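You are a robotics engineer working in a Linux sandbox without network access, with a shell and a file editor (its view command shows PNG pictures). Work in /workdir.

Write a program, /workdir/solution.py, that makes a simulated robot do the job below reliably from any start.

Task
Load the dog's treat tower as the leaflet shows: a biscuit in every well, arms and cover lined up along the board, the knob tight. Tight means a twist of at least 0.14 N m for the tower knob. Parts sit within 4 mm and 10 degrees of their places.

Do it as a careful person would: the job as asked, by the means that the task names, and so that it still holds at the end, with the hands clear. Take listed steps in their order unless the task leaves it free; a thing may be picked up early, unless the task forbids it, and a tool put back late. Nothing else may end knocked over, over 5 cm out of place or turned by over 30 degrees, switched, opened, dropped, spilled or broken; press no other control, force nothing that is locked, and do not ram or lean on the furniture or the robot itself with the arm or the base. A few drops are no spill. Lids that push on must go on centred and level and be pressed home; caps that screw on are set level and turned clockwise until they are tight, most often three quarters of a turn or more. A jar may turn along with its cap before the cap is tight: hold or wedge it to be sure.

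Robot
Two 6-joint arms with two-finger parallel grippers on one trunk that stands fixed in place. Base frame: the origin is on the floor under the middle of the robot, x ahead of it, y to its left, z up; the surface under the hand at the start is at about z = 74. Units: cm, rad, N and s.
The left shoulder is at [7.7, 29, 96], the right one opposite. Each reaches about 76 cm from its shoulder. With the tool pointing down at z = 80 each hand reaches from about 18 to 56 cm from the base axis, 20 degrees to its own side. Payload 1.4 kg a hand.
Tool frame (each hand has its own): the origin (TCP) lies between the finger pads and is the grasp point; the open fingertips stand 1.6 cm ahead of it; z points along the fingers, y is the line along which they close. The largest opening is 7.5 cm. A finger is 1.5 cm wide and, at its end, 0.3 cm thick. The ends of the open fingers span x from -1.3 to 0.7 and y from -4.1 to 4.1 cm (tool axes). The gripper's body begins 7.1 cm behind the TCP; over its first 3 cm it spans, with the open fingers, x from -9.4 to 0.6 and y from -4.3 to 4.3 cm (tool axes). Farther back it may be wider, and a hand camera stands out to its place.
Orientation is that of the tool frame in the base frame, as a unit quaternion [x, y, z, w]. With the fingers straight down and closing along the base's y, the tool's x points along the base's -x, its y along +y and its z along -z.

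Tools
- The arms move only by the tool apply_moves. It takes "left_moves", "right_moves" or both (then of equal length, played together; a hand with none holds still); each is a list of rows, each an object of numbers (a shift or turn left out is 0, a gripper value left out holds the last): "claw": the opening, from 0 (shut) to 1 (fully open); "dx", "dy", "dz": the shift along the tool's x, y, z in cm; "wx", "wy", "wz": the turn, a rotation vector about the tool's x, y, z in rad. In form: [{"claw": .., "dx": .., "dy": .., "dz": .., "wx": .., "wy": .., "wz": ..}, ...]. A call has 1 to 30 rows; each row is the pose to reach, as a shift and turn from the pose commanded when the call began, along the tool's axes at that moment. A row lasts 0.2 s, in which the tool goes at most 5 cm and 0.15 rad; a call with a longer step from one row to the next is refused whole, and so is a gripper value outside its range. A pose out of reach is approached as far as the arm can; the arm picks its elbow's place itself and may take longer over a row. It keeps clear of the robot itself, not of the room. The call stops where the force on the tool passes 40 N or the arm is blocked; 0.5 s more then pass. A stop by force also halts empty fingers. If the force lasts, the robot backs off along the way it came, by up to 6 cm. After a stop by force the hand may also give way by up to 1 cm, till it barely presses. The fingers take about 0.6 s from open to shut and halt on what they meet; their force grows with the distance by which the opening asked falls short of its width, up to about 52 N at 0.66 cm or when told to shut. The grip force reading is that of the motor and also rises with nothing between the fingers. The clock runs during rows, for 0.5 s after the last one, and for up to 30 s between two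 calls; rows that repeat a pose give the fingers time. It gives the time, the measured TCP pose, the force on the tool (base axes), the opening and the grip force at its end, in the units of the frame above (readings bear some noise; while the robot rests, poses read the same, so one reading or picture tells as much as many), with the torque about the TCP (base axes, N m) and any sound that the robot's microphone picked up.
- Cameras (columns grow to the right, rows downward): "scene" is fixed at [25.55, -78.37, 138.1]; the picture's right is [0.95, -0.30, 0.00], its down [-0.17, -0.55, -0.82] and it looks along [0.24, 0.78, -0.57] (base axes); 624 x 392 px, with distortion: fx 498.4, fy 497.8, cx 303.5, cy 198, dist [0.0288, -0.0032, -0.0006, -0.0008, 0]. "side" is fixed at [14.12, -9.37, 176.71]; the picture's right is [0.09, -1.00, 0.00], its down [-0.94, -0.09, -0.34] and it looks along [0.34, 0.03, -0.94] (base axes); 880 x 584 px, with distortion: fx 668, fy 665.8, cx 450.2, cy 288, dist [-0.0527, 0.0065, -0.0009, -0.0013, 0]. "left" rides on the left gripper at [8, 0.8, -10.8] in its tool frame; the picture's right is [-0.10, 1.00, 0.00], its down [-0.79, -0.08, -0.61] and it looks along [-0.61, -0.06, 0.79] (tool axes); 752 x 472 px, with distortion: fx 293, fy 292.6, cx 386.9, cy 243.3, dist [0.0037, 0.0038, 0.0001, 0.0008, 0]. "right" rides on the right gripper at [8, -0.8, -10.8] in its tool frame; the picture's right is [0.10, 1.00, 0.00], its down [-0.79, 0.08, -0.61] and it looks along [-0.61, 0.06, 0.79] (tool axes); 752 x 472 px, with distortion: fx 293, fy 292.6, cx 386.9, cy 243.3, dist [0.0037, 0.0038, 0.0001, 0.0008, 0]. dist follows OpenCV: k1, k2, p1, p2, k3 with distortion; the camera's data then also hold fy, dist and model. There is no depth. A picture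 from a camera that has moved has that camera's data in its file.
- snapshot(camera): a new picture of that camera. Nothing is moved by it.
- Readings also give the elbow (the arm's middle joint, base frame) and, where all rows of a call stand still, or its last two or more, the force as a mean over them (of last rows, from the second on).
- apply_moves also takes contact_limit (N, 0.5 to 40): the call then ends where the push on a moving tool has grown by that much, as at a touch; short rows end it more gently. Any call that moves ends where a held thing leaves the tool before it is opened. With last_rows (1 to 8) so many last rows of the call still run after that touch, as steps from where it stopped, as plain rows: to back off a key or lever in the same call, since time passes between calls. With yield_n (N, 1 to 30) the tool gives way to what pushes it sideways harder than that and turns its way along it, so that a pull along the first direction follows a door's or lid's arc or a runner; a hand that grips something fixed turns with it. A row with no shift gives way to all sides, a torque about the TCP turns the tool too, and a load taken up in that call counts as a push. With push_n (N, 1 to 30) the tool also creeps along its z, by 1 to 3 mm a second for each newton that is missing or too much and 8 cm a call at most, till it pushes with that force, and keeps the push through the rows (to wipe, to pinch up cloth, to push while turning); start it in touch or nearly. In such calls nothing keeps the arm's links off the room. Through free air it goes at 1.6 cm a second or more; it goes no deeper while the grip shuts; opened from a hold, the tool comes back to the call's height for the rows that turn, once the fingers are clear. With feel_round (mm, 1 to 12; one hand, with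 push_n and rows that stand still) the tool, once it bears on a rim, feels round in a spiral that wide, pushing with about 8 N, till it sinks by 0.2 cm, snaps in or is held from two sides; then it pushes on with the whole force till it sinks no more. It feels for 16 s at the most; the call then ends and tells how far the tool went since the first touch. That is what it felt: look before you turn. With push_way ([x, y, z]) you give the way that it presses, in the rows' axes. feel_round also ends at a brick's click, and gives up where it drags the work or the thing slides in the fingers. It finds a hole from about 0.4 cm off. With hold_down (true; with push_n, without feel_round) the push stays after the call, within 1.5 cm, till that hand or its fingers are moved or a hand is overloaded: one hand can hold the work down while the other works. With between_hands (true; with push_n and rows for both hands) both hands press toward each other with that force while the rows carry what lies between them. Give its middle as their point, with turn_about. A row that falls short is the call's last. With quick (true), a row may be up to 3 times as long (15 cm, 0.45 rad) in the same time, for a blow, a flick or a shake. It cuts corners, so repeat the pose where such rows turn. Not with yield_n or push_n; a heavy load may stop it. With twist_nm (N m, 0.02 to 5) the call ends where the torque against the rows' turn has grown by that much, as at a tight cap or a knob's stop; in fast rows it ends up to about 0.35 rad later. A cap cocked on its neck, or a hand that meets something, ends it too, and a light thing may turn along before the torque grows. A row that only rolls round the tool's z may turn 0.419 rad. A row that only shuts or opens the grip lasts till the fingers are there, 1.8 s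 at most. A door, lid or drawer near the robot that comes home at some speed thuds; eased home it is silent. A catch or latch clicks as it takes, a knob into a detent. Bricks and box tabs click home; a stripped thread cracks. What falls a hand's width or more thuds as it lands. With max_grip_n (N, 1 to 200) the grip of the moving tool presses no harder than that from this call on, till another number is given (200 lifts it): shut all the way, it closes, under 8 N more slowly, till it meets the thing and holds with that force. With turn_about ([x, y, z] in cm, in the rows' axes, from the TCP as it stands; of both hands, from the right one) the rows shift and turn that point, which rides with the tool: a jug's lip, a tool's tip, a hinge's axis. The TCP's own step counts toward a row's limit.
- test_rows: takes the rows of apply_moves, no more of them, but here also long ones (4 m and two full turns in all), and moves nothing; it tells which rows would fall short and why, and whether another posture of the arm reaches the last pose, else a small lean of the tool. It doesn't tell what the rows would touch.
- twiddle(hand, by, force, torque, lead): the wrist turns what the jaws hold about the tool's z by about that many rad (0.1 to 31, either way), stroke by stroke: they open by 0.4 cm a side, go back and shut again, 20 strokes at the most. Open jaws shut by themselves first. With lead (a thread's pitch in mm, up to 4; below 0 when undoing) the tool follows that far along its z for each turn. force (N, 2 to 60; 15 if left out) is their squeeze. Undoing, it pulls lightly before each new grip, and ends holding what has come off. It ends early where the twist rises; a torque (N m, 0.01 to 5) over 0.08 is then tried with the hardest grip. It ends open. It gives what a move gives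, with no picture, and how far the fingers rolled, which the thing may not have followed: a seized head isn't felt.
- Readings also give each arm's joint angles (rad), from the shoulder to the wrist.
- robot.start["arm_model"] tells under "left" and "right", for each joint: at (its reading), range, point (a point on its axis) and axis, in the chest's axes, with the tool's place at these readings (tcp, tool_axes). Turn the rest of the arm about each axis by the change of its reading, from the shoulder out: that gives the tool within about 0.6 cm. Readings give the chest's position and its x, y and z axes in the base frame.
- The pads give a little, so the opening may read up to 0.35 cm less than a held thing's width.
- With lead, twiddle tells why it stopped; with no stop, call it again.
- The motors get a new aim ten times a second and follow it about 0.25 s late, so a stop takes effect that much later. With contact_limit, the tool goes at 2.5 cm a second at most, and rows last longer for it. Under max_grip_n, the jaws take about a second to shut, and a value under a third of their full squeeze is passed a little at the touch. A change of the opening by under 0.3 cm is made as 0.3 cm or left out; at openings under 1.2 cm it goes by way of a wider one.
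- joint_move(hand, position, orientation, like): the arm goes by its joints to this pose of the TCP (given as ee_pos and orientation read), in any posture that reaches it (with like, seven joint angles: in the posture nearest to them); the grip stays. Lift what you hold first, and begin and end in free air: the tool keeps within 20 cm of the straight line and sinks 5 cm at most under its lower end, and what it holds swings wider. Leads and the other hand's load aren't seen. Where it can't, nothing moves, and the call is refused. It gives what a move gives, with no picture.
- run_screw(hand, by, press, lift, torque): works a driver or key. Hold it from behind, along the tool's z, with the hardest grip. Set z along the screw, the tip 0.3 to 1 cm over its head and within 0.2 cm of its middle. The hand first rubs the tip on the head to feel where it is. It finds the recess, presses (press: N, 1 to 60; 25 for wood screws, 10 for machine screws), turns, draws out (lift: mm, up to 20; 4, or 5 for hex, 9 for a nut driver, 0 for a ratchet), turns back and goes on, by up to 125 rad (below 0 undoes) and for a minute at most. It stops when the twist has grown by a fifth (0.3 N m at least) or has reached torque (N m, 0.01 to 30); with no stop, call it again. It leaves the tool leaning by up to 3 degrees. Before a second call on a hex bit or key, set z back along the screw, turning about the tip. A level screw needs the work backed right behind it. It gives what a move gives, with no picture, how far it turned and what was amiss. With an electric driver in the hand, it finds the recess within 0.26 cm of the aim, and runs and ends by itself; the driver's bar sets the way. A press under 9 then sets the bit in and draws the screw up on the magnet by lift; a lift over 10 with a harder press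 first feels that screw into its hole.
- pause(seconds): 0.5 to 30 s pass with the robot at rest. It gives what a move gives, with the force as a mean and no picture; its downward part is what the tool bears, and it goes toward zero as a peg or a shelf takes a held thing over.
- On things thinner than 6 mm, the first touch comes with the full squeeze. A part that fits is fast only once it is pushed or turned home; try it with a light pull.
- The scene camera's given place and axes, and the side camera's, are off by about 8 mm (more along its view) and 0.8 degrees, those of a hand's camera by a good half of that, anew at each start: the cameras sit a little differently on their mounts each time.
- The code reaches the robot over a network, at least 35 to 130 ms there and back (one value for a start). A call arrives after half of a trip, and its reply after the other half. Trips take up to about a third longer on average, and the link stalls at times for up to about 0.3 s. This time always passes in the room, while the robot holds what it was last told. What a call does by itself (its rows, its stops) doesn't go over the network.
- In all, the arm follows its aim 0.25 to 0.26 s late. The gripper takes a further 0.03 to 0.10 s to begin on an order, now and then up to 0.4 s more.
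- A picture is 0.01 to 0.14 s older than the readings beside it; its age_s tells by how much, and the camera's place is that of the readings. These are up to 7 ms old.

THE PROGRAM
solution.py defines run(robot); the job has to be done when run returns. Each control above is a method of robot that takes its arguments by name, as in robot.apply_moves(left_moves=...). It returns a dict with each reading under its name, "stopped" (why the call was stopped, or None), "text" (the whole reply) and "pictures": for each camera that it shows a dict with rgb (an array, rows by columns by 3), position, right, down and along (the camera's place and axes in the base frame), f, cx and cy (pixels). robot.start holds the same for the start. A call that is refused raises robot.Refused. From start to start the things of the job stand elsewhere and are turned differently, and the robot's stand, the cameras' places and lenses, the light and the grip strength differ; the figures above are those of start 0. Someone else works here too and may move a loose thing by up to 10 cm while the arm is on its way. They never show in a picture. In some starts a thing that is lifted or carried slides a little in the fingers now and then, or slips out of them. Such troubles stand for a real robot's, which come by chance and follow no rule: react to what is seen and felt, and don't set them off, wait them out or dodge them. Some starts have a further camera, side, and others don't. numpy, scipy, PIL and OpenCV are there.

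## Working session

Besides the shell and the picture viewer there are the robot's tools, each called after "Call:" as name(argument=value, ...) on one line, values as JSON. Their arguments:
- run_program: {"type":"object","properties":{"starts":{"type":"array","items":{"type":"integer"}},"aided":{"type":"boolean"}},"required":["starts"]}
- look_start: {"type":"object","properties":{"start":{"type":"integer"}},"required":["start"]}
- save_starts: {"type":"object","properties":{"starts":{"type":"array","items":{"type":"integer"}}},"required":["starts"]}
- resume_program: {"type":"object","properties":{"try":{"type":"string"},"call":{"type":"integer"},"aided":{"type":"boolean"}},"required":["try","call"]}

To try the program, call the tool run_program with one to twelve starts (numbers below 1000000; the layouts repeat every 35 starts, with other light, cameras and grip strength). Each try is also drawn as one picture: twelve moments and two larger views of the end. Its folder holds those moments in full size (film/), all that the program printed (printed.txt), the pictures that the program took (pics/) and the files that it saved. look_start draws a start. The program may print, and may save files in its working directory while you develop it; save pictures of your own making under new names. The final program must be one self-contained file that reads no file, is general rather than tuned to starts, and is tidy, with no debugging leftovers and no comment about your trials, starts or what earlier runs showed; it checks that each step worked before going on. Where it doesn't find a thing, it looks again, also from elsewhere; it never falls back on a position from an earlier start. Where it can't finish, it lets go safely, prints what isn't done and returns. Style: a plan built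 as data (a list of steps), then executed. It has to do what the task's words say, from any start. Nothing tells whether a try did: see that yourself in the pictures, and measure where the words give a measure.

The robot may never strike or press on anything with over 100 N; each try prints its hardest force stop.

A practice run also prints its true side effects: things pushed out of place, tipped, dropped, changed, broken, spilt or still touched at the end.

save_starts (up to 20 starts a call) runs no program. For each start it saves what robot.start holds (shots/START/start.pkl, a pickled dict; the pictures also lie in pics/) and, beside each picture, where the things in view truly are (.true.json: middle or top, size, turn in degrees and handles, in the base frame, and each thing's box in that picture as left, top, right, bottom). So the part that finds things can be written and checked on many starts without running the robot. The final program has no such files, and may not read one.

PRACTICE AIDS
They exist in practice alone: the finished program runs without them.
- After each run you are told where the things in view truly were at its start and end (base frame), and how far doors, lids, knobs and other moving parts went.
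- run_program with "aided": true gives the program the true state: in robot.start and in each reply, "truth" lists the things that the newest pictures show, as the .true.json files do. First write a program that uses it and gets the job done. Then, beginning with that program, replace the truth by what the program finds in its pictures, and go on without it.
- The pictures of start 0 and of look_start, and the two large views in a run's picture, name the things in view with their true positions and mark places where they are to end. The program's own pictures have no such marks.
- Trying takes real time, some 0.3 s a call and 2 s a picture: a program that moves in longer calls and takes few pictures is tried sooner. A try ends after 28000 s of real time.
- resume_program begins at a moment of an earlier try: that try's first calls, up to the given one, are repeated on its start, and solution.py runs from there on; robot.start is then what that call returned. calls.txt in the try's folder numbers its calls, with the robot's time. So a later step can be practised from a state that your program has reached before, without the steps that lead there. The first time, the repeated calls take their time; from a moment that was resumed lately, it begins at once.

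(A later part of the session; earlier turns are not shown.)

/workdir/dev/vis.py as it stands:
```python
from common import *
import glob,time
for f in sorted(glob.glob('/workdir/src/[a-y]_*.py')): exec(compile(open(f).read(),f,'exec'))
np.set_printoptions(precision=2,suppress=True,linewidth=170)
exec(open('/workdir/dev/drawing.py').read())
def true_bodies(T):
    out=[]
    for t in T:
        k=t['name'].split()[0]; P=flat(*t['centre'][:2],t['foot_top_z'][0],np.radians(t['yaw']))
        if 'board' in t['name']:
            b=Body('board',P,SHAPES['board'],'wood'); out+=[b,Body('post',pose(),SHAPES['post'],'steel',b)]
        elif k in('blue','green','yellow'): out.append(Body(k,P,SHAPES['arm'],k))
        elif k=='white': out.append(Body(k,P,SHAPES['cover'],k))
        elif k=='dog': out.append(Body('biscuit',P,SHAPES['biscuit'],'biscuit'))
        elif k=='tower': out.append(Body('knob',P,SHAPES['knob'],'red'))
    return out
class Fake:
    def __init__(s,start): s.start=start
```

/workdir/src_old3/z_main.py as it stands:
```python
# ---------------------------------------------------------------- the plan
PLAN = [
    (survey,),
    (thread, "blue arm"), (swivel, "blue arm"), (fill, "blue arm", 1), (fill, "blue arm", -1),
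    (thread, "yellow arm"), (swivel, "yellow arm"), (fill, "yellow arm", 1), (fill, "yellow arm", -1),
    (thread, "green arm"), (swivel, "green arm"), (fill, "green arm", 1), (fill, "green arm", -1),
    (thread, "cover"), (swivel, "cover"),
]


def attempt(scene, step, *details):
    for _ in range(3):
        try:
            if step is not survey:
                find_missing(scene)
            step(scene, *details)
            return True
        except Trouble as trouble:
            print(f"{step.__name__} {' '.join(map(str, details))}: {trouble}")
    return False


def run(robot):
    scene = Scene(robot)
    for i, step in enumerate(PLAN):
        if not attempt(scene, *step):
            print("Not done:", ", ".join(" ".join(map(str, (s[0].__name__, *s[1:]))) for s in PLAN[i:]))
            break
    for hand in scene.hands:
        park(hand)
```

```bash
cd /workdir && cat src/h_skills.py src/z_main.py
```

```text
# ---------------------------------------------------------------- getting about
UNDER_PALM = 8.3
MOST_TURNS = 10
TIGHT = 0.5  # N m as read, well above what the joints' friction adds to the reading
SWEEPS = [(-0.15, 0.15), (0.15, 0.45), (0.1, -0.2), (-0.2, -0.5), (-0.45, 0.0), (0.0, 0.45)]


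def within_reach(hand, T):
    """The pose, moved toward the shoulder or away from it as far as the arm needs."""
    inward = -heading(hand.outward(T[:3, 3]))
    nearby = (shifted(T, inward * d) for d in sorted(np.arange(-8, 9, 0.5), key=abs))
    return next((near for near in nearby if hand.room(near) > 0.02), T)


def above(hand, T, height):
    return within_reach(hand, shifted(T, UP * max(0.0, height)))


def rise(hand, height):
    hand.move(above(hand, hand.tool.pose, height), free=False)


def fly(hand, target, gap=None):
    """Up to the height for carrying, across, and down to a pose."""
    hand.forget()
    if hand.adrift:
        rise(hand, HIGH - hand.tool.place[2])
        hand.synchronise()
    start = hand.tool.pose
    corners = [start, above(hand, start, HIGH - start[2, 3]), above(hand, target, HIGH - target[2, 3]), target]
    legs = [eased(a, b) for a, b in zip(corners, corners[1:]) if length(twist(a, b)) > 0.05]
    hand.follow([T for leg in legs for T in leg] or [target], gap)


def park(hand):
    if length(hand.tool.place - station(hand, PARK)[:3, 3]) > 3:
        fly(hand, station(hand, PARK))


def travel(scene, hand, target, gap=None):
    """Flies a hand to a pose, once the other has made room."""
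    for other in scene.hands:
        if other is not hand:
            park(other)
    fly(hand, target, gap)


def check(scene, hand, fixed, *others):
    """Looks with a hand, and makes sure that a thing still is where the plan took it to be."""
    was = fixed.pose
    scene.look(hand, fixed, *others)
    if length(twist(fixed.pose, was) * (1, 1, 1, 0, 0, 10 * fixed.shape.long)) > 1.3:
        raise Trouble(f"the {fixed.name} has been moved")


def confirm(scene, hand, *things):
    """Makes sure that things are on the tower, by a look from where the hand is or else from other places."""
    for place in LOOKOUTS[1:3]:
        try:
            return scene.look(hand, scene.board, *things)
        except Trouble:
            travel(scene, hand, station(hand, place), place[5])
    scene.look(hand, scene.board, *things)


def tour(scene, hand):
    """Takes a picture from each of a hand's lookouts."""
    shots = []
    for place in LOOKOUTS:
        travel(scene, hand, station(hand, place), place[5])
        shots.append(Shot(hand, hand.picture()))
    return shots


def survey(scene):
    """Looks the table over with both hands."""
    if not scene.calibrate([shot for hand in scene.hands for shot in tour(scene, hand)]):
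        for hand in scene.hands:
            hand.adjust(np.zeros(6))
        raise Trouble("the pictures of the board don't agree")


def find_missing(scene):
    """Looks the table over again with each free hand, till all things are found."""
    shots = []
    for hand in scene.hands:
        missing = [thing for thing in scene.things if not thing.known]
        if missing and not hand.held:
            shots += tour(scene, hand)
            scene.refine(shots)
            scene.locate(missing, shots)


# ---------------------------------------------------------------- handling
def take(scene, thing, hand, grip, yaw, gap):
    """Picks a thing up from where it lies."""
    yaw += yaw_of(thing.pose)
    thing.face(yaw)
    travel(scene, hand, above(hand, thing.pose @ grip, 6.0), gap)
    check(scene, hand, thing)
    hand.move(shifted(thing.pose @ grip, 0.2 * UP), free=False, pace=2.0)
    check(scene, hand, thing)
    hand.settle(thing.pose @ grip, across=0.15, height=0.15)
    if length(twist(hand.tool.pose, thing.pose @ grip)[:3]) > 0.5:
        raise Trouble(f"the fingers don't get around the {thing.name}")
    if thing.kind == "biscuit":
        hand.grip_lightly(WIDTHS[thing.kind])
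    else:
        hand.grip(WIDTHS[thing.kind] - 1.0)
    if not (-0.22 < hand.gap - WIDTHS[thing.kind] < 0.3 and hand.squeeze > 0.6):
        hand.grip(gap)
        raise Trouble(f"the fingers missed the {thing.name}")
    centre = carry(inverse(hand.tool.pose), thing.place) * (1, 0, 1)
    thing.lay(flat(*carry(hand.tool.pose, centre), yaw_of(hand.tool.pose) + np.pi), hand.tool)
    hand.held = thing
    rise(hand, 4.0)


def drag(scene, part):
    """Draws a part nearer, with shut fingertips on one of its ends."""
    _, way = best_drag(scene, part)
    if way is None:
        raise Trouble(f"no hand reaches the {part.name}")
    hand, first, T, toward, distance = way
    local = inverse(part.pose) @ first
    travel(scene, hand, above(hand, first, 6.0), 0.0)
    check(scene, hand, part)
    first = part.pose @ local
    hand.move(shifted(first, 1.4 * UP), pace=2.0)
    hand.settle(shifted(first, 1.4 * UP), across=0.4, angle=0.04)
    hand.move(first, free=False)
    hand.move(shifted(first, heading(toward) * distance), free=False, pace=1.5)
    part.lay(trailed(T, toward, distance))
    rise(hand, 8.0)
    scene.look(hand, part)


def fetch(scene, thing, goal):
    """Gets a thing into a hand that can bring it to a goal, if need be by way of another place on the table."""
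    for _ in range(6):
        if not thing.known:
            raise Trouble(f"the {thing.name} is nowhere to be seen")
        hand = next((hand for hand in scene.hands if hand.held is thing), None)
        if hand and goal.best(scene, hand, thing, inverse(thing.local))[0] < np.inf:
            return hand
        if hand:
            set_down(scene, hand, free_spots(scene, thing, goal))
        elif thing.shape.long and best_carry(scene, thing, None)[1] is None:
            drag(scene, thing)
        elif way := best_carry(scene, thing, goal)[1] or best_carry(scene, thing, free_spots(scene, thing, goal))[1]:
            take(scene, thing, *way)
        else:
            break
    raise Trouble(f"no hand can bring the {thing.name} to its place")


def hand_for(hand, T):
    """The tool's pose that puts the held thing at a pose."""
    return T @ inverse(hand.held.local)


def hover(scene, hand, goal, aside=0.0):
    """Carries the held thing to above a goal, or beside that; returns the pose that it is to have, in the goal's frame."""
    _, local = goal.best(scene, hand, hand.held, inverse(hand.held.local))
    if local is None:
        raise Trouble(f"the {hand.side} hand doesn't reach a place for the {hand.held.name}")
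    over = hand_for(hand, goal.pose(local))
    poses = [above(hand, over @ pose((0, y, 0)), goal.lift + 2.5) for y in (aside, -aside)]
    travel(scene, hand, min(poses, key=lambda T: strain(hand, T) + crowding(hand, T, hand.gap, []) + T[0, 3]))
    return local


def steer(scene, hand, goal, local, lift, across):
    """Corrects and looks in turn, till the held thing is seen so high above its pose at a goal."""
    angle = 0.012 if hand.held.shape.long else 0.025
    for _ in range(5):
        if length(twist(hand.held.pose, goal.pose(local, lift))[:3]) > 0.6:
            hand.move(hand_for(hand, goal.pose(local, lift)), pace=2.0)
        hand.settle(goal.pose(local, lift), across=0.8 * across, angle=angle, body=hand.held)
        check(scene, hand, scene.board, goal.body, hand.held)
        miss = twist(hand.held.pose, goal.pose(local, lift))
        if length(miss[:2]) < 1.5 * across and length(miss[3:5]) < 1.7 * angle and abs(miss[2]) < 0.35:
            return
    if length(miss[:2]) > 0.35:
        raise Trouble(f"the {hand.held.name} doesn't come to rest over its place")


def bring(scene, hand, goal, across):
    """Brings the held thing exactly above its goal; returns the pose that it is to have there.

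    A long part hides what lies under it, so the first look is taken from the side.
    """
    local = hover(scene, hand, goal, 9.0 * hand.held.shape.long)
    check(scene, hand, scene.board, goal.body, hand.held)
    steer(scene, hand, goal, local, goal.lift, across)
    return local


def let_go(hand, T, parent):
    thing, hand.held = hand.held, None
    thing.lay(T, parent)
    hand.grip(openings(thing)[1])


def set_down(scene, hand, spots):
    """Lays the held thing on the table."""
    T = hover(scene, hand, spots)
    scene.look(hand)
    hand.move(hand_for(hand, shifted(T, 0.3 * UP)), free=False, pace=2.0)
    hand.settle(T, across=0.5, height=0.15, angle=0.04, body=hand.held)
    let_go(hand, flat(*hand.held.place[:2], TABLE, yaw_of(hand.held.pose)), None)
    rise(hand, 4.0)


def free_hands(scene, keep=True):
    """Opens fingers that are shut on the tower, and lays down what a hand holds, unless it is seen and to be kept."""
    for hand in scene.hands:
        thing = hand.held
        if thing is None:
            if hand.squeeze > 0.6 and hand.gap > 1:
                hand.grip(min(hand.gap + 2, FULL_GAP))
        elif not thing.known and hand.squeeze < 0.4:
            hand.lose()
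        elif not (thing.known and keep):
            thing.local = thing.local if thing.known else thing.laid
            set_down(scene, hand, free_spots(scene, thing))
            thing.known = False


# ---------------------------------------------------------------- the steps
def slide_down(hand, T):
    """Lowers the held part along the post to a pose; where it catches, it is swept to and fro till it goes on."""
    part, sweeps, centre = hand.held, list(SWEEPS), T

    def at(z, ahead=0.0, aside=0.0):
        return hand_for(hand, centre @ pose((ahead, aside, z - T[2, 3])))

    shoulder = TABLE + POST_H
    while (z := part.place[2]) > T[2, 3] + 0.4:
        aim = max(T[2, 3] - 0.5, min(z, shoulder) - (1.0 if z > shoulder - 1.2 else 3.0))
        hand.move(at(aim), free=False, pace=1.2)
        if shoulder - 3.0 < part.place[2] < shoulder - 0.5:
            centre = shifted(centre, (part.place - centre[:3, 3]) * (0.6, 0.6, 0))
        if part.place[2] > min(z, shoulder) - 0.3 and part.place[2] > T[2, 3] + 0.4:
            if not sweeps:
                raise Trouble(f"the {part.name} sticks on the post")
            drift = np.linspace(*sweeps.pop(0), 17)
            hand.follow([at(aim, x, y) for x, y in zip(drift, 0.6 * np.sin(np.arange(17) * np.pi / 4))], free=False)


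def thread(scene, name):
    """Slides an arm or the cover down the post."""
    part = scene.parts[name]
    seat = scene.top()
    release = max(seat, STUD_TOP - UNDER_PALM)
    goal = Goal(scene.board, STUD_TOP + 1.0 - release,
                [(0.5 * abs(wrap(yaw, np.pi)), flat(0, 0, release, yaw)) for yaw in TURNS])
    hand = scene.hands[0]
    if part.parent is not scene.board:
        hand = fetch(scene, part, goal)
        T = goal.pose(bring(scene, hand, goal, 0.12))
        slide_down(hand, T)
        let_go(hand, shifted(T, UP * (seat - release)), scene.board)
        rise(hand, goal.lift)
    confirm(scene, hand, part)


def come_down(scene, sweep, layers):
    """Brings the fingers down beside the parts on the post, after a look at them from above."""
    if sweep is None:
        raise Trouble("no hand can swivel the parts on the post")
    hand, turns = sweep.hand, [askew(part) for part in layers]
    over = above(hand, sweep.entry(), scene.top() + 3.0 - sweep.height)
    if length(twist(hand.tool.pose, over)) > 1.5:
        travel(scene, hand, over, sweep.gap)
        check(scene, hand, scene.board, *layers)
        if max(abs(wrap(askew(part) - was, np.pi)) for part, was in zip(layers, turns)) > 0.12:
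            raise Trouble("the parts on the post have turned")
    hand.move(sweep.entry(), sweep.gap, pace=2.0)
    hand.settle(sweep.entry(), across=0.4, height=0.3, angle=0.04)
    return hand


def push_round(scene, part):
    """Swivels a part on the post with shut fingers till it is roughly in line."""
    z = part.local[2, 3]
    _, sweep = best_sweep(scene, max(z, BOARD_H + 0.9), askew(part), part)
    hand = come_down(scene, sweep, [part])
    hand.follow(sweep.path(), free=False)
    part.local = part.local @ flat(0, 0, 0, sweep.end - sweep.start)
    for below in scene.stack()[:scene.stack().index(part)][-1:]:
        below.local = below.local @ flat(0, 0, 0, np.clip(0.25 * (sweep.end - sweep.start), -0.16, 0.16))
    hand.move(shifted(sweep.pose(sweep.end - 0.15 * sweep.way), 5.0 * UP), free=False)
    confirm(scene, hand, *scene.stack())


def gather(scene, layers):
    """Shuts the fingers around the ends of several parts at once, and brings them in line."""
    turns = [askew(part) for part in layers]
    height = layers[0].local[2, 3] + layers[0].shape.height / 2
    _, sweep = best_sweep(scene, height, (min(turns) + max(turns)) / 2)
    hand = come_down(scene, sweep, layers)
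    hand.move(sweep.pose(sweep.start), free=False, pace=1.5)
    hand.grip(CAGE)
    hand.follow(sweep.path(), free=False)
    for part in layers:
        part.local = part.local @ flat(0, 0, 0, -askew(part))
    scene.look(hand, scene.board)
    hand.settle(sweep.pose(sweep.end), across=0.08, height=0.3, angle=0.04)
    hand.grip(2 * END_R - 0.15)
    hand.grip(FULL_GAP)
    hand.move(above(hand, sweep.pose(sweep.end, END_R), sum(part.shape.height for part in layers) + 1.8), free=False)
    confirm(scene, hand, *scene.stack())


def line_up(scene, within):
    """Swivels the parts on the post till they all lie along the board, within so many degrees."""
    stack = scene.stack()
    for allowed in np.radians(within + np.array([0, 0, 0, 0, 0.5, 1, 1.5, 2])):
        turns = np.array([askew(part) for part in stack])
        if np.abs(turns).max() < allowed:
            return
        lowest = int(np.argmax(np.abs(turns) >= allowed))
        if np.ptp(turns[lowest:]) > 0.35 or np.abs(turns).max() > 0.45:
            push_round(scene, stack[np.abs(turns).argmax()])
        else:
            gather(scene, stack[max(0, lowest - (abs(turns[lowest]) > 0.09)):])
    raise Trouble("the parts on the post don't stay in line")


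def well(arm, end):
    return Goal(arm, 1.5, [(0.0, flat(end * WELL_AT, 0, ARM_H, yaw)) for yaw in TURNS])


def next_biscuit(scene, goal, other):
    """The biscuit in the hand, or else the one that suits a well best as against the other well."""
    loose = [b for b in scene.biscuits if b.held] or [b for b in scene.biscuits if b.known and b.parent is None]
    if not loose:
        raise Trouble("no biscuit is to be seen")
    return min(loose, key=lambda b: min(best_carry(scene, b, goal)[0], 50) - min(best_carry(scene, b, other)[0], 12))


def fill(scene, name, end):
    """Lays a biscuit into the middle of one of an arm's wells."""
    arm, hand = scene.parts[name], scene.hands[0]
    biscuit = scene.in_well(arm, end)
    if biscuit is None:
        goal = well(arm, end)
        biscuit = next_biscuit(scene, goal, well(arm, -end))
        hand = fetch(scene, biscuit, goal)
        local = bring(scene, hand, goal, 0.25)
        steer(scene, hand, goal, local, 0.0, 0.1)
        let_go(hand, goal.pose(local, -WELL_DEPTH), arm)
        rise(hand, 5.0)
    try:
        confirm(scene, hand, biscuit)
    except Trouble:
        if scene.board.known:
            biscuit.lose()
        raise


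def set_knob(scene):
    """Sets the knob level on the stud, where it sinks in by some millimetres."""
    knob = scene.parts["knob"]
    if knob.parent is scene.board:
        return
    goal = Goal(scene.board, 0.4, [(0.0, flat(0, 0, STUD_TOP, yaw)) for yaw in TURNS])
    hand = fetch(scene, knob, goal)
    local = bring(scene, hand, goal, 0.07)
    for _ in range(6):
        hand.dip(knob.place[2] - goal.pose(local)[2, 3] + 0.7)
        check(scene, hand, scene.board, knob)
        miss = twist(goal.pose(local), knob.pose)
        if length(miss[:2]) < 0.2 and miss[2] < -0.05:
            let_go(hand, goal.pose(local, miss[2]), scene.board)
            rise(hand, 4.0)
            return
        hand.dip(-1.0)
        steer(scene, hand, goal, local, goal.lift, 0.07)
    raise Trouble("the knob doesn't sink onto the stud")


def turn_knob(scene, stroke):
    """Grips the knob and makes one stroke, in small steps if it is near the cover; says whether it is tight."""
    hand, knob = stroke.hand, stroke.knob
    check(scene, hand, scene.board, knob)
    hand.settle(stroke.pose(0), across=0.15, height=0.2)
    hand.grip(WIDTHS["knob"] - 1.0)
    if abs(hand.gap - WIDTHS["knob"]) > 0.3:
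        raise Trouble("the fingers missed the knob")
    left = knob.local[2, 3] - scene.top()
    ends = np.linspace(0, stroke.arc, int(stroke.arc / (0.055 if left < 0.3 else 0.3)) + 2)
    for start, end in zip(ends, ends[1:]):
        hand.follow(stroke.path(start, end), free=False)
        if tight := hand.torque[2] > TIGHT:
            break
    hand.grip(openings(knob)[0])
    if tight and left > 0.45:
        raise Trouble("the knob jams above the cover")
    return tight


def tighten(scene):
    """Screws the knob down stroke by stroke, and makes sure that the parts haven't turned along."""
    _, stroke = best_stroke(scene)
    if stroke is None:
        raise Trouble("no hand can turn the knob")
    hand = stroke.hand
    travel(scene, hand, above(hand, stroke.pose(0), 4.0), openings(stroke.knob)[0])
    check(scene, hand, scene.board, stroke.knob)
    hand.move(stroke.pose(0), pace=2.0)
    for _ in range(int(MOST_TURNS * 2 * np.pi / stroke.arc)):
        if turn_knob(scene, stroke):
            break
        hand.follow(stroke.path(stroke.arc, 0))
    else:
        raise Trouble("the knob doesn't get tight")
    rise(hand, 4.0)
    confirm(scene, hand, *scene.parts.values())
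    if max(abs(askew(part)) for part in scene.stack()) > np.radians(2.5):
        line_up(scene, 1.5)
        raise Trouble("the parts had turned with the knob")


def withdraw(scene):
    """Lets go safely, and takes both hands clear."""
    free_hands(scene, keep=False)
    for hand in scene.hands:
        park(hand)
# ---------------------------------------------------------------- the plan
PLAN = [
    ("look the table over", survey),
    ("blue arm onto the post", thread, "blue arm"),
    ("blue arm in line", line_up, 3.0),
    ("first biscuit into the blue arm", fill, "blue arm", 1),
    ("second biscuit into the blue arm", fill, "blue arm", -1),
    ("yellow arm onto the post", thread, "yellow arm"),
    ("yellow arm in line", line_up, 3.0),
    ("first biscuit into the yellow arm", fill, "yellow arm", 1),
    ("second biscuit into the yellow arm", fill, "yellow arm", -1),
    ("green arm onto the post", thread, "green arm"),
    ("green arm in line", line_up, 3.0),
    ("first biscuit into the green arm", fill, "green arm", 1),
    ("second biscuit into the green arm", fill, "green arm", -1),
    ("cover onto the post", thread, "cover"),
    ("arms and cover in line", line_up, 1.5),
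    ("knob onto the stud", set_knob),
    ("knob tight", tighten),
]
ATTEMPTS = 6


def attempt(scene, title, step, *details):
    """Carries out a step; after trouble it sorts itself out and begins the step again."""
    for _ in range(ATTEMPTS):
        try:
            if step not in (survey, withdraw):
                free_hands(scene)
                find_missing(scene)
            step(scene, *details)
            return True
        except (Trouble, scene.robot.Refused) as trouble:
            print(f"{title}: {trouble}")
    return False


def run(robot):
    scene = Scene(robot)
    steps = list(PLAN)
    while steps and attempt(scene, *steps[0]):
        steps.pop(0)
    if not attempt(scene, "hands clear", withdraw):
        steps.append(("hands clear",))
    print("Not done: " + ", ".join(step[0] for step in steps) if steps else "The treat tower is loaded.")
```

```bash
cd /workdir && cat dev/wrap.py dev/mkres.py dev/replay.py dev/ed.py build.sh; ls runs | tail -20
```

```text
# ================= development logging
import pickle as _pk, time as _tm, os as _os
np.set_printoptions(precision=2, suppress=True, linewidth=170)
_F = open('log.txt', 'w'); _ST = dict(n=0, calls=0, t=0, truth=None, pic=None); _os.makedirs('looks', exist_ok=True)
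def say(*a): print('%4d %5.0f' % (_ST['calls'], _ST['t']), *a, file=_F, flush=True)
class _Robot:
    def __init__(s, r): s.r, s.start, s.Refused = r, r.start, r.Refused
    def __getattr__(s, name):
        def call(**k):
            _ST['calls'] += 1
            o = getattr(s.r, name)(**k); _ST['t'] = o.get('time', _ST['t']); _ST['last'] = o
            if name == 'snapshot': _ST['truth'] = o.get('truth'); _ST['pic'] = o['pictures'][k['camera']]
            if _ST.get('verbose') and name != 'snapshot':
                h = 'left' if 'left_moves' in k else 'right'; say('   ', name[:5], len(k.get(h + '_moves', [])), 'gap', o[h + '_finger_gap'], 'grip', o[h + '_grip_force'], 'z', o[h + '_ee_pos'][2], 'F', o[h + '_wrist_force'])
            if o.get('stopped'): say('STOP', o['stopped'])
            if 'out of reach' in o.get('text', ''): say('SHORT', o['text'][:300].replace('\n', ' '))
            for key in o:
                if 'sound' in key or 'heard' in key: say('SOUND', key, o[key])
            return o
        return call
_KEY = {'board': 'treat', 'blue arm': 'blue', 'yellow arm': 'yellow', 'green arm': 'green', 'cover': 'white', 'knob': 'tower', 'biscuit': 'dog'}
def _true(t):
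    c = [x for x in _ST['truth'] or [] if x['name'].startswith(_KEY[t.name])]
    return min(c, key=lambda x: length(np.array(x['centre']) - carry(t.pose, (0, 0, t.shape.height / 2)))) if c else None
def _tp(x): return flat(*x['centre'][:2], x['foot_top_z'][0], np.radians(x['yaw']))
def _state(S):
    return dict(laid=[t.laid for t in S.things], things=[(t.known, t.local, None if t.parent is None else S.things.index(t.parent) if t.parent in S.things else [h.tool for h in S.hands].index(t.parent) - 2) for t in S.things],
                hands=[{k: getattr(h, k) for k in ('offset', 'shift', 'fix', 'links', 'motors', 'gap', 'home', 'aim', 'lead', 'adrift')} | dict(mount=h.camera.local) for h in S.hands])
_look = Scene.look
def look(S, hand, *wanted):
    st = _state(S); before = hand.tool.pose; t0 = _tm.process_time(); held = hand.held; was = held and held.local
    try: _look(S, hand, *wanted)
    finally:
        _ST['n'] += 1; p = dict(_ST['pic']); p['rgb'] = cv2.imencode('.jpg', p['rgb'], [1, 97])[1]
        _pk.dump((st, hand.side, [S.things.index(w) for w in wanted], p, _ST['truth']), open('looks/%03d.pkl' % _ST['n'], 'wb'))
        out = []; b = _true(S.board)
        for w in dict.fromkeys(wanted):
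            x = _true(w); s = '%s %.2f/%d' % (w.name[:5], w.support, w.seen)
            if x and b and w.parent is not None:
                B = _tp(b); B = B @ flat(0, 0, 0, np.pi * (abs(wrap(yaw_of(B) - yaw_of(S.board.pose))) > 1.5))
                e = inverse(S.board.pose) @ w.pose; c = carry(inverse(B), x['centre']); ec = carry(e, (0, 0, w.shape.height / 2))
                if w.shape.long and not w.held: s += ' yaw %.1f/%.0f' % (np.degrees(wrap(yaw_of(e), np.pi)), np.degrees(wrap(np.radians(x['yaw']) - yaw_of(B), np.pi)))
                else: s += ' est%s true%s yaw %.1f/%.0f tilt %.1f/%s' % (ec, c, np.degrees(wrap(yaw_of(e), np.pi)), np.degrees(wrap(np.radians(x['yaw']) - yaw_of(B), np.pi)), np.degrees(np.arccos(min(1, e[2, 2]))), x['tilt'])
            out.append(s)
        if held and held.held and length(twist(was, held.local) * [1, 1, 1, 5, 5, 5]) > 0.4: out.append('SLID %s' % ((inverse(was) @ held.local)[:3, 3].round(2),) + ' %.1f' % np.degrees(length(twist(was, held.local)[3:])))
        say(' look', _ST['n'], hand.side[0], 'd%s' % (twist(before, hand.tool.pose) * [1, 1, 1, 57, 57, 57]).round(1), *out, '%.1fs' % (_tm.process_time() - t0))
Scene.look = look
_calibrate = Scene.calibrate
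def calibrate(S, shots):
    _pk.dump([(s.hand.side, s.links, s.gap, dict(s.picture, rgb=cv2.imencode('.jpg', s.picture['rgb'], [1, 97])[1])) for s in shots], open('survey_%04d.pkl' % _ST['calls'], 'wb'))
    return _calibrate(S, shots)
Scene.calibrate = calibrate
_locate = Scene.locate
def locate(S, things, views, **k):
    many = len(views) > 1 and len(things) < 11; st = _state(S)
    if many: _pk.dump((st, [(s.hand.side, s.links, s.gap, dict(s.picture, rgb=cv2.imencode('.jpg', s.picture['rgb'], [1, 97])[1])) for s in views]), open('tour_%04d.pkl' % _ST['calls'], 'wb'))
    _locate(S, things, views, **k)
    for t, (known, local, _) in zip(S.things, st['things']):
        if t in things and len(things) < 11 and (many or not t.known or length(t.place - local[:3, 3]) > 1): say(' locate', t.name, len(views), 'from', local[:3, 3], 'to', t.known and t.place, t.parent and t.parent.name, '%.2f' % t.support)
Scene.locate = locate
def _restore(S, st):
    for h, d in zip(S.hands, st['hands']):
        for k, v in d.items(): setattr(h, k, v)
        h.camera.local = d['mount']; h.tool.local = twisted(h.modelled(), h.fix); h.held = None
    for t, (known, local, parent) in zip(S.things, st['things']):
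        t.known, t.local = known, local
        t.parent = None if parent is None else S.things[parent] if parent >= 0 else S.hands[parent + 2].tool
        if parent is not None and parent < 0: S.hands[parent + 2].held = t
    for t, l in zip(S.things, st.get('laid') or [t.local for t in S.things]): t.laid = l
_attempt = attempt
def attempt(scene, title, step, *d):
    say('STEP', step.__name__, *d); _ST['S'] = scene
    r = _attempt(scene, title, step, *d)
    if step is survey: say(' offsets', *[np.degrees(h.offset).round(1) for h in scene.hands], 'known', sum(t.known for t in scene.things))
    _pk.dump((_state(scene), _ST['calls']), open('state_%04d.pkl' % _ST['calls'], 'wb'))
    return r
_take = take
def take(scene, thing, hand, grip, *a):
    say(' take', thing.name, hand.side, 'tilt %.0f' % np.degrees(np.arccos(-grip[2, 2])), thing.place)
    try: _take(scene, thing, hand, grip, *a)
    finally: say('  gap', hand.gap, _ST['last'].get(hand.side + '_grip_force'))
_slide = slide_down
def slide_down(hand, T):
    c = _ST['calls']; _slide(hand, T); say(' slid in', _ST['calls'] - c, 'calls', twist(hand.held.pose, T) * [1, 1, 1, 57, 57, 57], _ST['last'][hand.side + '_wrist_force'])
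_come = come_down
def come_down(scene, w, layers):
    if w: say(' sweep', 'push' if w.way else 'gather %d' % len(layers), w.hand.side, np.degrees([w.start, w.end, w.tilt]).round())
    return _come(scene, w, layers)
_drag = drag
def drag(scene, part): say(' drag', part.name); _drag(scene, part)
_setd = set_down
def set_down(*a): say(' set_down'); _setd(*a)
_turn = turn_knob
def turn_knob(scene, stroke):
    M = []; h = stroke.hand
    def follow(*a, **k): Hand.follow(h, *a, **k); M.append(h.torque[2])
    h.follow = follow
    try: return _turn(scene, stroke)
    finally:
        del h.follow
        if M: say(' stroke', h.side[0], np.degrees([stroke.tilt, stroke.arc]).round(), 'left %.2f' % (stroke.knob.local[2, 3] - scene.top()), 'M %.2f %.2f' % (min(M), np.median(M)), M[-10:] if max(M) > 0.2 else max(M))
_init = Trouble.__init__
def _tinit(s, *a): say('TROUBLE', *a); _init(s, *a)
Trouble.__init__ = _tinit
_run = run
def run(robot):
    _ST['quiet'] = 1
    _pk.dump({k: v if k != 'pictures' else {c: dict(p, rgb=None) for c, p in v.items()} for k, v in robot.start.items() if k not in ('truth', 'text')}, open('start.pkl', 'wb'))
    _run(_Robot(robot)); say('END cpu %.0f' % _tm.process_time())
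# mkres.py RUN CALL body.py : dev/r.py resumes with the scene as it was; body defines go(scene, robot)
import sys,pickle,base64,zlib,os,re
run,call,body=sys.argv[1:4]; d='/workdir/runs/'+run
st,calls=pickle.load(open(f'{d}/state_{int(call):04d}.pkl','rb'))
if os.path.exists(d+'/start.pkl'): start=pickle.load(open(d+'/start.pkl','rb'))
else:
    s=pickle.load(open('/workdir/shots/%s/start.pkl'%re.search(r'start(\d+)',run)[1],'rb'))
    start={k:v if k!='pictures' else {c:dict(p,rgb=None) for c,p in v.items()} for k,v in s.items() if k not in('truth','text')}
blob=base64.b64encode(zlib.compress(pickle.dumps((st,calls,start)))).decode()
open('/workdir/dev/r.py','w').write(open(body).read()+f'''
def run(robot):
    import base64, zlib
    st, _ST['calls'], start = _pk.loads(zlib.decompress(base64.b64decode("{blob}")))
    _pk.dump(start, open('start.pkl', 'wb'))
    R = _Robot(robot); R.start = start
    S = _ST['S'] = Scene(R); _restore(S, st)
    go(S, R)
''')
from vis import *
import sys,vis
def restore(run,n):
    d='/workdir/runs/'+run
    st,side,wanted,p,tr=pickle.load(open(f'{d}/looks/{n:03d}.pkl','rb'))
    if os.path.exists(d+'/start.pkl'): start=pickle.load(open(d+'/start.pkl','rb'))
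    else: start=load(int(run.split('start')[1]))
    S=Scene(Fake(start))
    for h,dd in zip(S.hands,st['hands']):
        for k,v in dd.items(): setattr(h,k,v)
        h.camera.local=dd['mount']; h.tool.local=twisted(h.modelled(),h.fix)
    for t,(known,local,parent) in zip(S.things,st['things']):
        t.known,t.local=known,local
        t.parent=None if parent is None else S.things[parent] if parent>=0 else S.hands[parent+2].tool
        if parent is not None and parent<0: S.hands[parent+2].held=t
    for t,l in zip(S.things,st.get('laid') or [t.local for t in S.things]): t.laid=l
    p=dict(p,rgb=cv2.imdecode(p['rgb'],1)); hand=S.hands[side=='right']; hand.picture=lambda:p
    return S,hand,[S.things[i] for i in wanted],tr
import os
_rf=Scene.refine
def _refine(S,*a,**k): S.edges=_rf(S,*a,**k); return S.edges
Scene.refine=_refine
def relook(run,n):
    S,hand,wanted,tr=restore(run,n)
    try: S.look(hand,*wanted)
    except Trouble as e: print(n,e)
    return S,hand,wanted,tr
if __name__=='__main__':
    ims=[]
    for a in sys.argv[2:]:
        run,n=a.split(':') if ':' in a else (sys.argv[1],a)
        S,hand,wanted,tr=relook(run,int(n)); print(n,*['%s %.2f/%d'%(w.name,w.support,w.seen) for w in wanted])
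        ims.append(draw(View(hand.picture(),hand.camera),[],1)[::-1,::-1] if not S.edges else draw(S.edges[0].view,S.edges,1)[::-1,::-1])
    mont(ims,'a.png',2,1)
def sub(p,old,new):
    p='/workdir/'+p; s=open(p).read(); assert s.count(old)==1,(p,old,s.count(old)); open(p,'w').write(s.replace(old,new))
def cut(p,a,b,new):
    p='/workdir/'+p; s=open(p).read(); i=s.index(a); j=s.index(b,i) if b else len(s); open(p,'w').write(s[:i]+new+s[j:])
#!/bin/bash
# build.sh [extra dev files]: joins the sources into solution.py
cd /workdir; python3 - "$@" <<'PY'
import glob,sys
parts=[open(f).read().strip('\n') for f in sorted(glob.glob('src/[a-z]_*.py'))+sys.argv[1:]]
open('solution.py','w').write('\n\n\n'.join(parts)+'\n')
PY
python3 -m py_compile solution.py && wc -l solution.py
037_start0
037_start12
037_start15
037_start2
037_start27
037_start4
037_start6
037_start8
038_start12
039_start12
040_start12
041_start12
042_start0
042_start12
042_start15
042_start19
042_start23
042_start4
042_start5
042_start8
```

```bash
cd /workdir && grep -n -i -E "STEP thread|slid|TROUBLE|SLID|STOP|SHORT" runs/042_start{0,12,15,19,5}/log.txt | cut -c1-230 | sed 's/runs\/042_//' | head -120
```

```text
start0/log.txt:2:  25    36 TROUBLE the pictures of the board don't agree
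start0/log.txt:3:  45    69 TROUBLE the pictures of the board don't agree
start0/log.txt:5:  65   101 STEP thread blue arm
start0/log.txt:14:  94   190  slid in 10 calls [ 0.13  0.06  0.39  0.07 -0.16 -0.  ] [-2.4, -0.8, -0.9]
start0/log.txt:43: 175   339 STEP thread yellow arm
start0/log.txt:51: 196   384  look 26 l d[-0.1  0.1 -0.5  0.   0.3  0. ] board 0.52/14 yello 0.55/120 est[-5.73  7.2  16.46] true[-5.79  7.44 16.8 ] yaw 38.8/39 tilt 1.7/2 SLID [-0.05 -0.02 -0.67] 1.6 2.0s
start0/log.txt:53: 205   406  slid in 5 calls [-0.06  0.03  0.31  0.28  0.55 -0.  ] [-3.3, 1.7, -0.8]
start0/log.txt:84: 291   554 STEP thread green arm
start0/log.txt:94: 324   614  slid in 3 calls [ 0.13  0.1   0.03 -0.09  0.17  0.  ] [2.1, 1.0, 0.0]
start0/log.txt:123: 391   731 STEP thread cover
start0/log.txt:131: 421   808 TROUBLE the cover sticks on the post
start0/log.txt:135: 435   846  slid in 9 calls [ 0.16 -0.08  0.15  0.01 -0.02 -0.02] [-4.5, 1.9, -0.1]
start0/log.txt:214: 912  1659 TROUBLE the parts had turned with the knob
start0/log.txt:218: 926  1679 TROUBLE the green arm isn't where it was
start12/log.txt:3:  25    35 STEP thread blue arm
start12/log.txt:11:  45    99  slid in 5 calls [ 0.01 -0.01  0.04 -0.09  0.19 -0.  ] [-4.9, -1.8, -1.1]
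start12/log.txt:39: 109   207 STEP thread yellow arm
start12/log.txt:51: 152   279  slid in 5 calls [-0.02  0.13  0.07  0.22  0.37  0.09] [-0.6, 0.4, -0.6]
start12/log.txt:79: 228   408 STEP thread green arm
start12/log.txt:85: 239   432  look 50 r d[ 0.  -0.3 -0.5 -0.8  0.2  0. ] board 0.84/6 green 0.51/126 est[ 7.6   4.64 15.8 ] true[ 7.62  4.63 15.8 ] yaw -59.7/-60 tilt 3.2/3 SLID [-0.1  -0.01 -0.75] 2.3 1.3s
start12/log.txt:86: 247   444  look 51 r d[-0.2  0.4 -0.1  0.9  0.1  0.3] board 0.78/19 green 0.53/122 est[ 1.77  1.37 13.81] true[ 1.77  1.53 13.8 ] yaw -56.5/-57 tilt 3.9/4 SLID [-0.03  0.01 -0.4 ] 1.5 0.2s
start12/log.txt:91: 290   519  slid in 13 calls [-2.22  2.23  0.07  0.22  0.59  0.69] [-3.7, -1.3, -1.4]
start12/log.txt:93: 293   522 TROUBLE the board isn't where it was
start12/log.txt:95: 295   527 TROUBLE the green arm isn't where it was
start12/log.txt:97: 297   530 TROUBLE the green arm isn't where it was
start12/log.txt:99: 298   530 TROUBLE the green arm isn't where it was
start12/log.txt:101: 301   544 TROUBLE the green arm isn't where it was
start12/log.txt:103: 303   547 TROUBLE the green arm isn't where it was
start12/log.txt:105: 304   547 TROUBLE the green arm isn't where it was
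start12/log.txt:107: 306   551 TROUBLE the green arm isn't where it was
start12/log.txt:109: 308   554 TROUBLE the green arm isn't where it was
start12/log.txt:111: 309   554 TROUBLE the green arm isn't where it was
start12/log.txt:113: 311   558 TROUBLE the green arm isn't where it was
start12/log.txt:115: 313   562 TROUBLE the green arm isn't where it was
start12/log.txt:117: 314   562 TROUBLE the green arm isn't where it was
start12/log.txt:119: 316   566 TROUBLE the green arm isn't where it was
start12/log.txt:121: 318   569 TROUBLE the green arm isn't where it was
start12/log.txt:123: 319   569 TROUBLE the green arm isn't where it was
start12/log.txt:125: 321   574 TROUBLE the green arm isn't where it was
start12/log.txt:127: 323   577 TROUBLE the green arm isn't where it was
start15/log.txt:3:  25    35 STEP thread blue arm
start15/log.txt:9:  39    86 STOP stopped in row 10 (right hand): the held thing left the tool; the commanded pose is now the measured one
start15/log.txt:11:  39    86 TROUBLE stopped in row 10 (right hand): the held thing left the tool; the commanded pose is now the measured one
start15/log.txt:21:  91   194 TROUBLE the blue arm sticks on the post
start15/log.txt:25: 118   254 TROUBLE the blue arm sticks on the post
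start15/log.txt:30: 139   286  slid in 4 calls [ 0.34 -0.05  0.47  0.13 -0.24 -0.09] [0.9, -0.8, -1.0]
start15/log.txt:60: 203   403 STEP thread yellow arm
start15/log.txt:68: 225   446  slid in 4 calls [-0.02  0.13  0.24  0.21  0.12 -0.17] [1.2, -1.0, -0.5]
start15/log.txt:96: 300   579 STEP thread green arm
start15/log.txt:105: 322   622  slid in 2 calls [ 0.3  -0.1   0.33  0.23 -0.39 -0.22] [-1.9, -2.1, -0.1]
start15/log.txt:133: 397   749 STEP thread cover
start15/log.txt:141: 417   788  slid in 1 calls [ 0.04 -0.02 -0.12 -0.05 -0.12 -0.  ] [0.3, -0.1, -1.1]
start15/log.txt:220: 888  1590 TROUBLE the blue arm isn't where it was
start15/log.txt:227: 908  1626 TROUBLE the parts had turned with the knob
start15/log.txt:232: 920  1648 TROUBLE the blue arm isn't where it was
start19/log.txt:3:  25    36 STEP thread blue arm
start19/log.txt:11:  41    96  slid in 4 calls [ 0.06 -0.01  0.14 -0.06  0.16 -0.  ] [-1.9, -0.6, -0.7]
start19/log.txt:40: 110   231 STEP thread yellow arm
start19/log.txt:48: 139   291  slid in 5 calls [ 0.02  0.15  0.11  0.09 -0.08  0.15] [-0.5, 0.5, -1.4]
start19/log.txt:74: 198   393 STEP thread green arm
start19/log.txt:81: 218   436  slid in 3 calls [-0.03  0.    0.12 -0.05  0.11 -0.01] [-2.9, -1.7, -1.6]
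start19/log.txt:109: 297   575 STEP thread cover
start19/log.txt:121: 335   667 TROUBLE the cover sticks on the post
start19/log.txt:125: 346   684  slid in 1 calls [ 0.04 -0.08  0.13 -0.29 -0.1   0.03] [-2.3, 1.7, 0.0]
start19/log.txt:207: 867  1554 TROUBLE the parts had turned with the knob
start19/log.txt:211: 879  1572 TROUBLE the blue arm isn't where it was
start5/log.txt:3:  25    34 STEP thread blue arm
start5/log.txt:17:  64   146 TROUBLE the blue arm sticks on the post
start5/log.txt:23:  83   193  slid in 4 calls [ 0.09  0.04  0.18  0.12 -0.39  0.01] [-0.6, -0.1, 0.4]
start5/log.txt:48: 137   298 STEP thread yellow arm
start5/log.txt:55: 156   333 TROUBLE the left hand doesn't reach that far
start5/log.txt:65: 179   391  slid in 4 calls [-0.07  0.02  0.08 -0.15  0.43 -0.  ] [-2.9, -1.4, -0.6]
start5/log.txt:93: 247   512 STEP thread green arm
start5/log.txt:101: 263   543  slid in 3 calls [-0.1  -0.04  0.25 -0.06  0.15  0.  ] [-1.6, -0.1, -1.5]
start5/log.txt:129: 334   664 STEP thread cover
start5/log.txt:137: 353   699  slid in 1 calls [ 0.05 -0.02 -0.16 -0.07  0.04  0.06] [-1.2, 1.0, -1.5]
start5/log.txt:164: 432   831 TROUBLE the knob isn't where it was
start5/log.txt:166: 434   834 TROUBLE the knob isn't where it was
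start5/log.txt:168: 436   836 TROUBLE the knob isn't where it was
start5/log.txt:170: 438   838 TROUBLE the knob isn't where it was
start5/log.txt:172: 440   840 TROUBLE the knob isn't where it was
start5/log.txt:174: 442   842 TROUBLE the knob isn't where it was
```

```bash
cd /workdir && sed -n 1,45p runs/042_start15/log.txt | cut -c1-250; sed -n 60,135p runs/042_start15/calls.txt | cut -c1-200
```

```text
   0     0 STEP survey
  25    35  offsets [-0.2  0.   0.2 -0.1 -0.7  1.3] [-0.6  0.   0.2  3.6  1.  -4.2] known 12
  25    35 STEP thread blue arm
  25    35  take blue arm right tilt 45 [ 64.68 -18.44  74.  ]
  27    67  look 1 r d[-0.1 -0.  -0.1 -0.2 -0.2 -0.1] blue  0.66/114 0.2s
  29    70  locate blue arm 1 from [ 64.54 -18.59  74.  ] to False None 0.10
  29    70  look 2 r d[-0.2 -0.1  0.2  0.1 -0.3  0.4] blue  0.37/134 0.8s
  38    83   gap 3.97 53.9
  39    86 STOP stopped in row 10 (right hand): the held thing left the tool; the commanded pose is now the measured one
  39    86 SOUND heard thud
  39    86 TROUBLE stopped in row 10 (right hand): the held thing left the tool; the commanded pose is now the measured one
  50   105  locate blue arm 5 from [ 63.85 -14.78  74.  ] to [ 65.22 -18.3   74.  ] None 0.67
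  50   105  take blue arm right tilt 45 [ 65.22 -18.3   74.  ]
  52   114  look 3 r d[-0.2  0.1 -0.1  0.  -0.4  0.3] blue  0.59/120 0.2s
  54   116  locate blue arm 1 from [ 65.2  -18.43  74.  ] to False None 0.22
  54   116  look 4 r d[-0.1 -0.3  0.1 -0.2  0.1  0.2] blue  0.42/133 0.7s
  63   129   gap 3.97 53.8
  65   135  look 5 r d[-0.3 -0.6 -0.6 -0.6  0.2  0.2] board 0.81/32 blue  0.51/126 est[ 3.84  7.82 17.3 ] true[ 3.96  7.73 17.4 ] yaw -30.1/-30 tilt 0.4/1 0.7s
  73   147  look 6 r d[-0.8  0.3 -0.1  0.4  0.7  0.2] board 0.92/38 blue  0.51/125 est[ 0.26  0.83 14.9 ] true[ 0.4   0.76 15.1 ] yaw -29.4/-29 tilt 1.1/1 0.1s
  77   152  look 7 r d[-0.1  0.1 -0.  -0.3  0.   0.1] board 0.90/40 blue  0.50/126 est[ 0.07  0.03 15.2 ] true[ 0.1   0.01 15.3 ] yaw -30.0/-30 tilt 0.4/1 0.2s
  91   194 TROUBLE the blue arm sticks on the post
  93   197  look 8 r d[-0.3 -0.4 -0.6 -0.7  0.4  0.4] board 0.80/36 blue  0.52/126 est[ 5.33  7.35 16.16] true[ 5.33  7.31 16.2 ] yaw -39.3/-39 tilt 1.6/1 0.7s
 101   209  look 9 r d[-0.3  0.1 -0.1  0.3  0.3  0.1] board 0.89/45 blue  0.50/126 est[ 0.04  0.45 14.6 ] true[ 0.14  0.42 14.7 ] yaw -39.7/-40 tilt 0.8/1 0.2s
 105   214  look 10 r d[-0.1 -0.   0.1  0.   0.1 -0.1] board 0.91/43 blue  0.51/126 est[-0.09  0.11 15.22] true[-0.01  0.1  15.3 ] yaw -40.3/-40 tilt 0.1/0 0.2s
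 118   254 TROUBLE the blue arm sticks on the post
 120   257  look 11 r d[-0.2 -0.6 -0.6 -0.5  0.5  0.4] board 0.81/33 blue  0.49/126 est[ 3.85  8.   17.07] true[ 3.94  7.92 17.1 ] yaw -29.3/-29 tilt 0.9/1 0.8s
 125   265  look 12 r d[-0.6  0.3 -0.2  0.1  0.4  0.2] board 0.89/39 blue  0.50/126 est[ 0.13  0.67 14.94] true[ 0.21  0.64 15.1 ] yaw -29.4/-29 tilt 0.5/0 0.1s
 133   276  look 13 r d[-0.2  0.2 -0.   0.1  0.2  0.1] board 0.92/38 blue  0.50/126 est[ 0.07  0.24 15.15] true[ 0.17  0.23 15.3 ] yaw -29.7/-30 tilt 0.4/0 0.2s
 135   277  look 14 r d[ 0.1 -0.1 -0.  -0.2 -0.1 -0.1] board 0.87/39 blue  0.51/127 est[-0.07 -0.13 14.89] true[-0.09 -0.11 15.  ] yaw -30.1/-30 tilt 0.7/1 0.2s
 139   286  slid in 4 calls [ 0.34 -0.05  0.47  0.13 -0.24 -0.09] [0.9, -0.8, -1.0]
 142   289  look 15 r d[ 0.3 -0.   0.1  0.   0.2  0.1] board 0.83/68 blue  0.71/67 yaw -28.5/-29 0.3s
 142   289 STEP line_up 3.0
 142   289  sweep push right [-28.   0.  40.]
 144   294  look 16 r d[-0.1 -0.5 -0.3 -0.4  0.1  0.1] board 0.84/117 blue  0.72/99 yaw -29.4/-29 0.3s
 148   301  look 17 r d[-0.   0.1  0.  -0.1  0.4  0.1] board 0.77/98 blue  0.72/131 yaw -6.1/-6 0.3s
 148   301  sweep gather 1 right [-6.  0. 40.]
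 150   306  look 18 r d[-0.1 -0.5 -0.1 -0.3  0.5  0.2] board 0.83/111 blue  0.63/86 yaw -5.9/-6 0.2s
 155   313  look 19 r d[-0.1  0.1  0.  -0.1  0.1 -0. ] board 0.68/105 0.2s
 160   319  look 20 r d[ 0.1  0.  -0.1  0.   0.1 -0. ] board 0.83/103 blue  0.66/91 yaw -1.1/-1 0.3s
 160   319 STEP fill blue arm 1
 160   319  take biscuit left tilt 40 [ 37.47 -14.33  74.  ]
 164   336  look 21 l d[-0.2  0.3 -0.5  1.  -1.   0.1] biscu 0.92/28 0.3s
 166   339  look 22 l d[-0.   0.1  0.  -0.1  0.   0. ] biscu 0.74/26 0.2s
 170   345   gap 2.94 2.4
 172   352  look 23 l d[-0.   0.1 -0.   0.1  0.9 -0.1] board 0.85/84 blue  0.67/125 yaw -0.6/-1 biscu 0.60/19 est[7.02 0.21 9.95] true[6.94 0.17 9.9 ] yaw 39.0/31 tilt 1.1/1 0.2s
60 125.5 s apply_moves
61 126.5 s apply_moves
62 127.3 s apply_moves
63 129.1 s apply_moves
64 135.0 s apply_moves
65 135.1 s snapshot
66 138.8 s apply_moves
67 140.2 s apply_moves
68 141.6 s apply_moves
69 143.1 s apply_moves
70 144.4 s apply_moves
71 145.8 s apply_moves
72 147.3 s apply_moves
73 147.3 s snapshot
74 149.1 s apply_moves
75 150.5 s apply_moves
76 151.9 s apply_moves
77 152.0 s snapshot
78 154.6 s apply_moves
79 156.4 s apply_moves
80 160.8 s apply_moves
81 162.6 s apply_moves
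82 167.0 s apply_moves
83 168.8 s apply_moves
84 173.3 s apply_moves
85 175.1 s apply_moves
86 179.5 s apply_moves
87 181.3 s apply_moves
88 185.7 s apply_moves
89 187.5 s apply_moves
90 192.2 s apply_moves
91 194.0 s apply_moves
92 197.0 s apply_moves
93 197.1 s snapshot
94 200.7 s apply_moves
95 202.1 s apply_moves
96 203.5 s apply_moves
97 204.9 s apply_moves
98 206.3 s apply_moves
99 207.7 s apply_moves
100 209.1 s apply_moves
101 209.2 s snapshot
102 211.0 s apply_moves
103 212.4 s apply_moves
104 213.8 s apply_moves
105 213.9 s snapshot
106 216.5 s apply_moves
107 220.9 s apply_moves
108 222.8 s apply_moves
109 227.2 s apply_moves
110 229.0 s apply_moves
111 233.4 s apply_moves
112 235.2 s apply_moves
113 239.6 s apply_moves
114 241.4 s apply_moves
115 245.8 s apply_moves
116 247.9 s apply_moves
117 252.3 s apply_moves
118 254.2 s apply_moves
119 257.3 s apply_moves
120 257.4 s snapshot
121 261.0 s apply_moves
122 262.4 s apply_moves
123 263.8 s apply_moves
124 265.2 s apply_moves
125 265.3 s snapshot
126 267.1 s apply_moves
127 268.5 s apply_moves
128 269.9 s apply_moves
129 271.3 s apply_moves
130 272.7 s apply_moves
131 274.1 s apply_moves
132 275.6 s apply_moves
133 275.6 s snapshot
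134 277.2 s apply_moves
135 277.3 s snapshot
```

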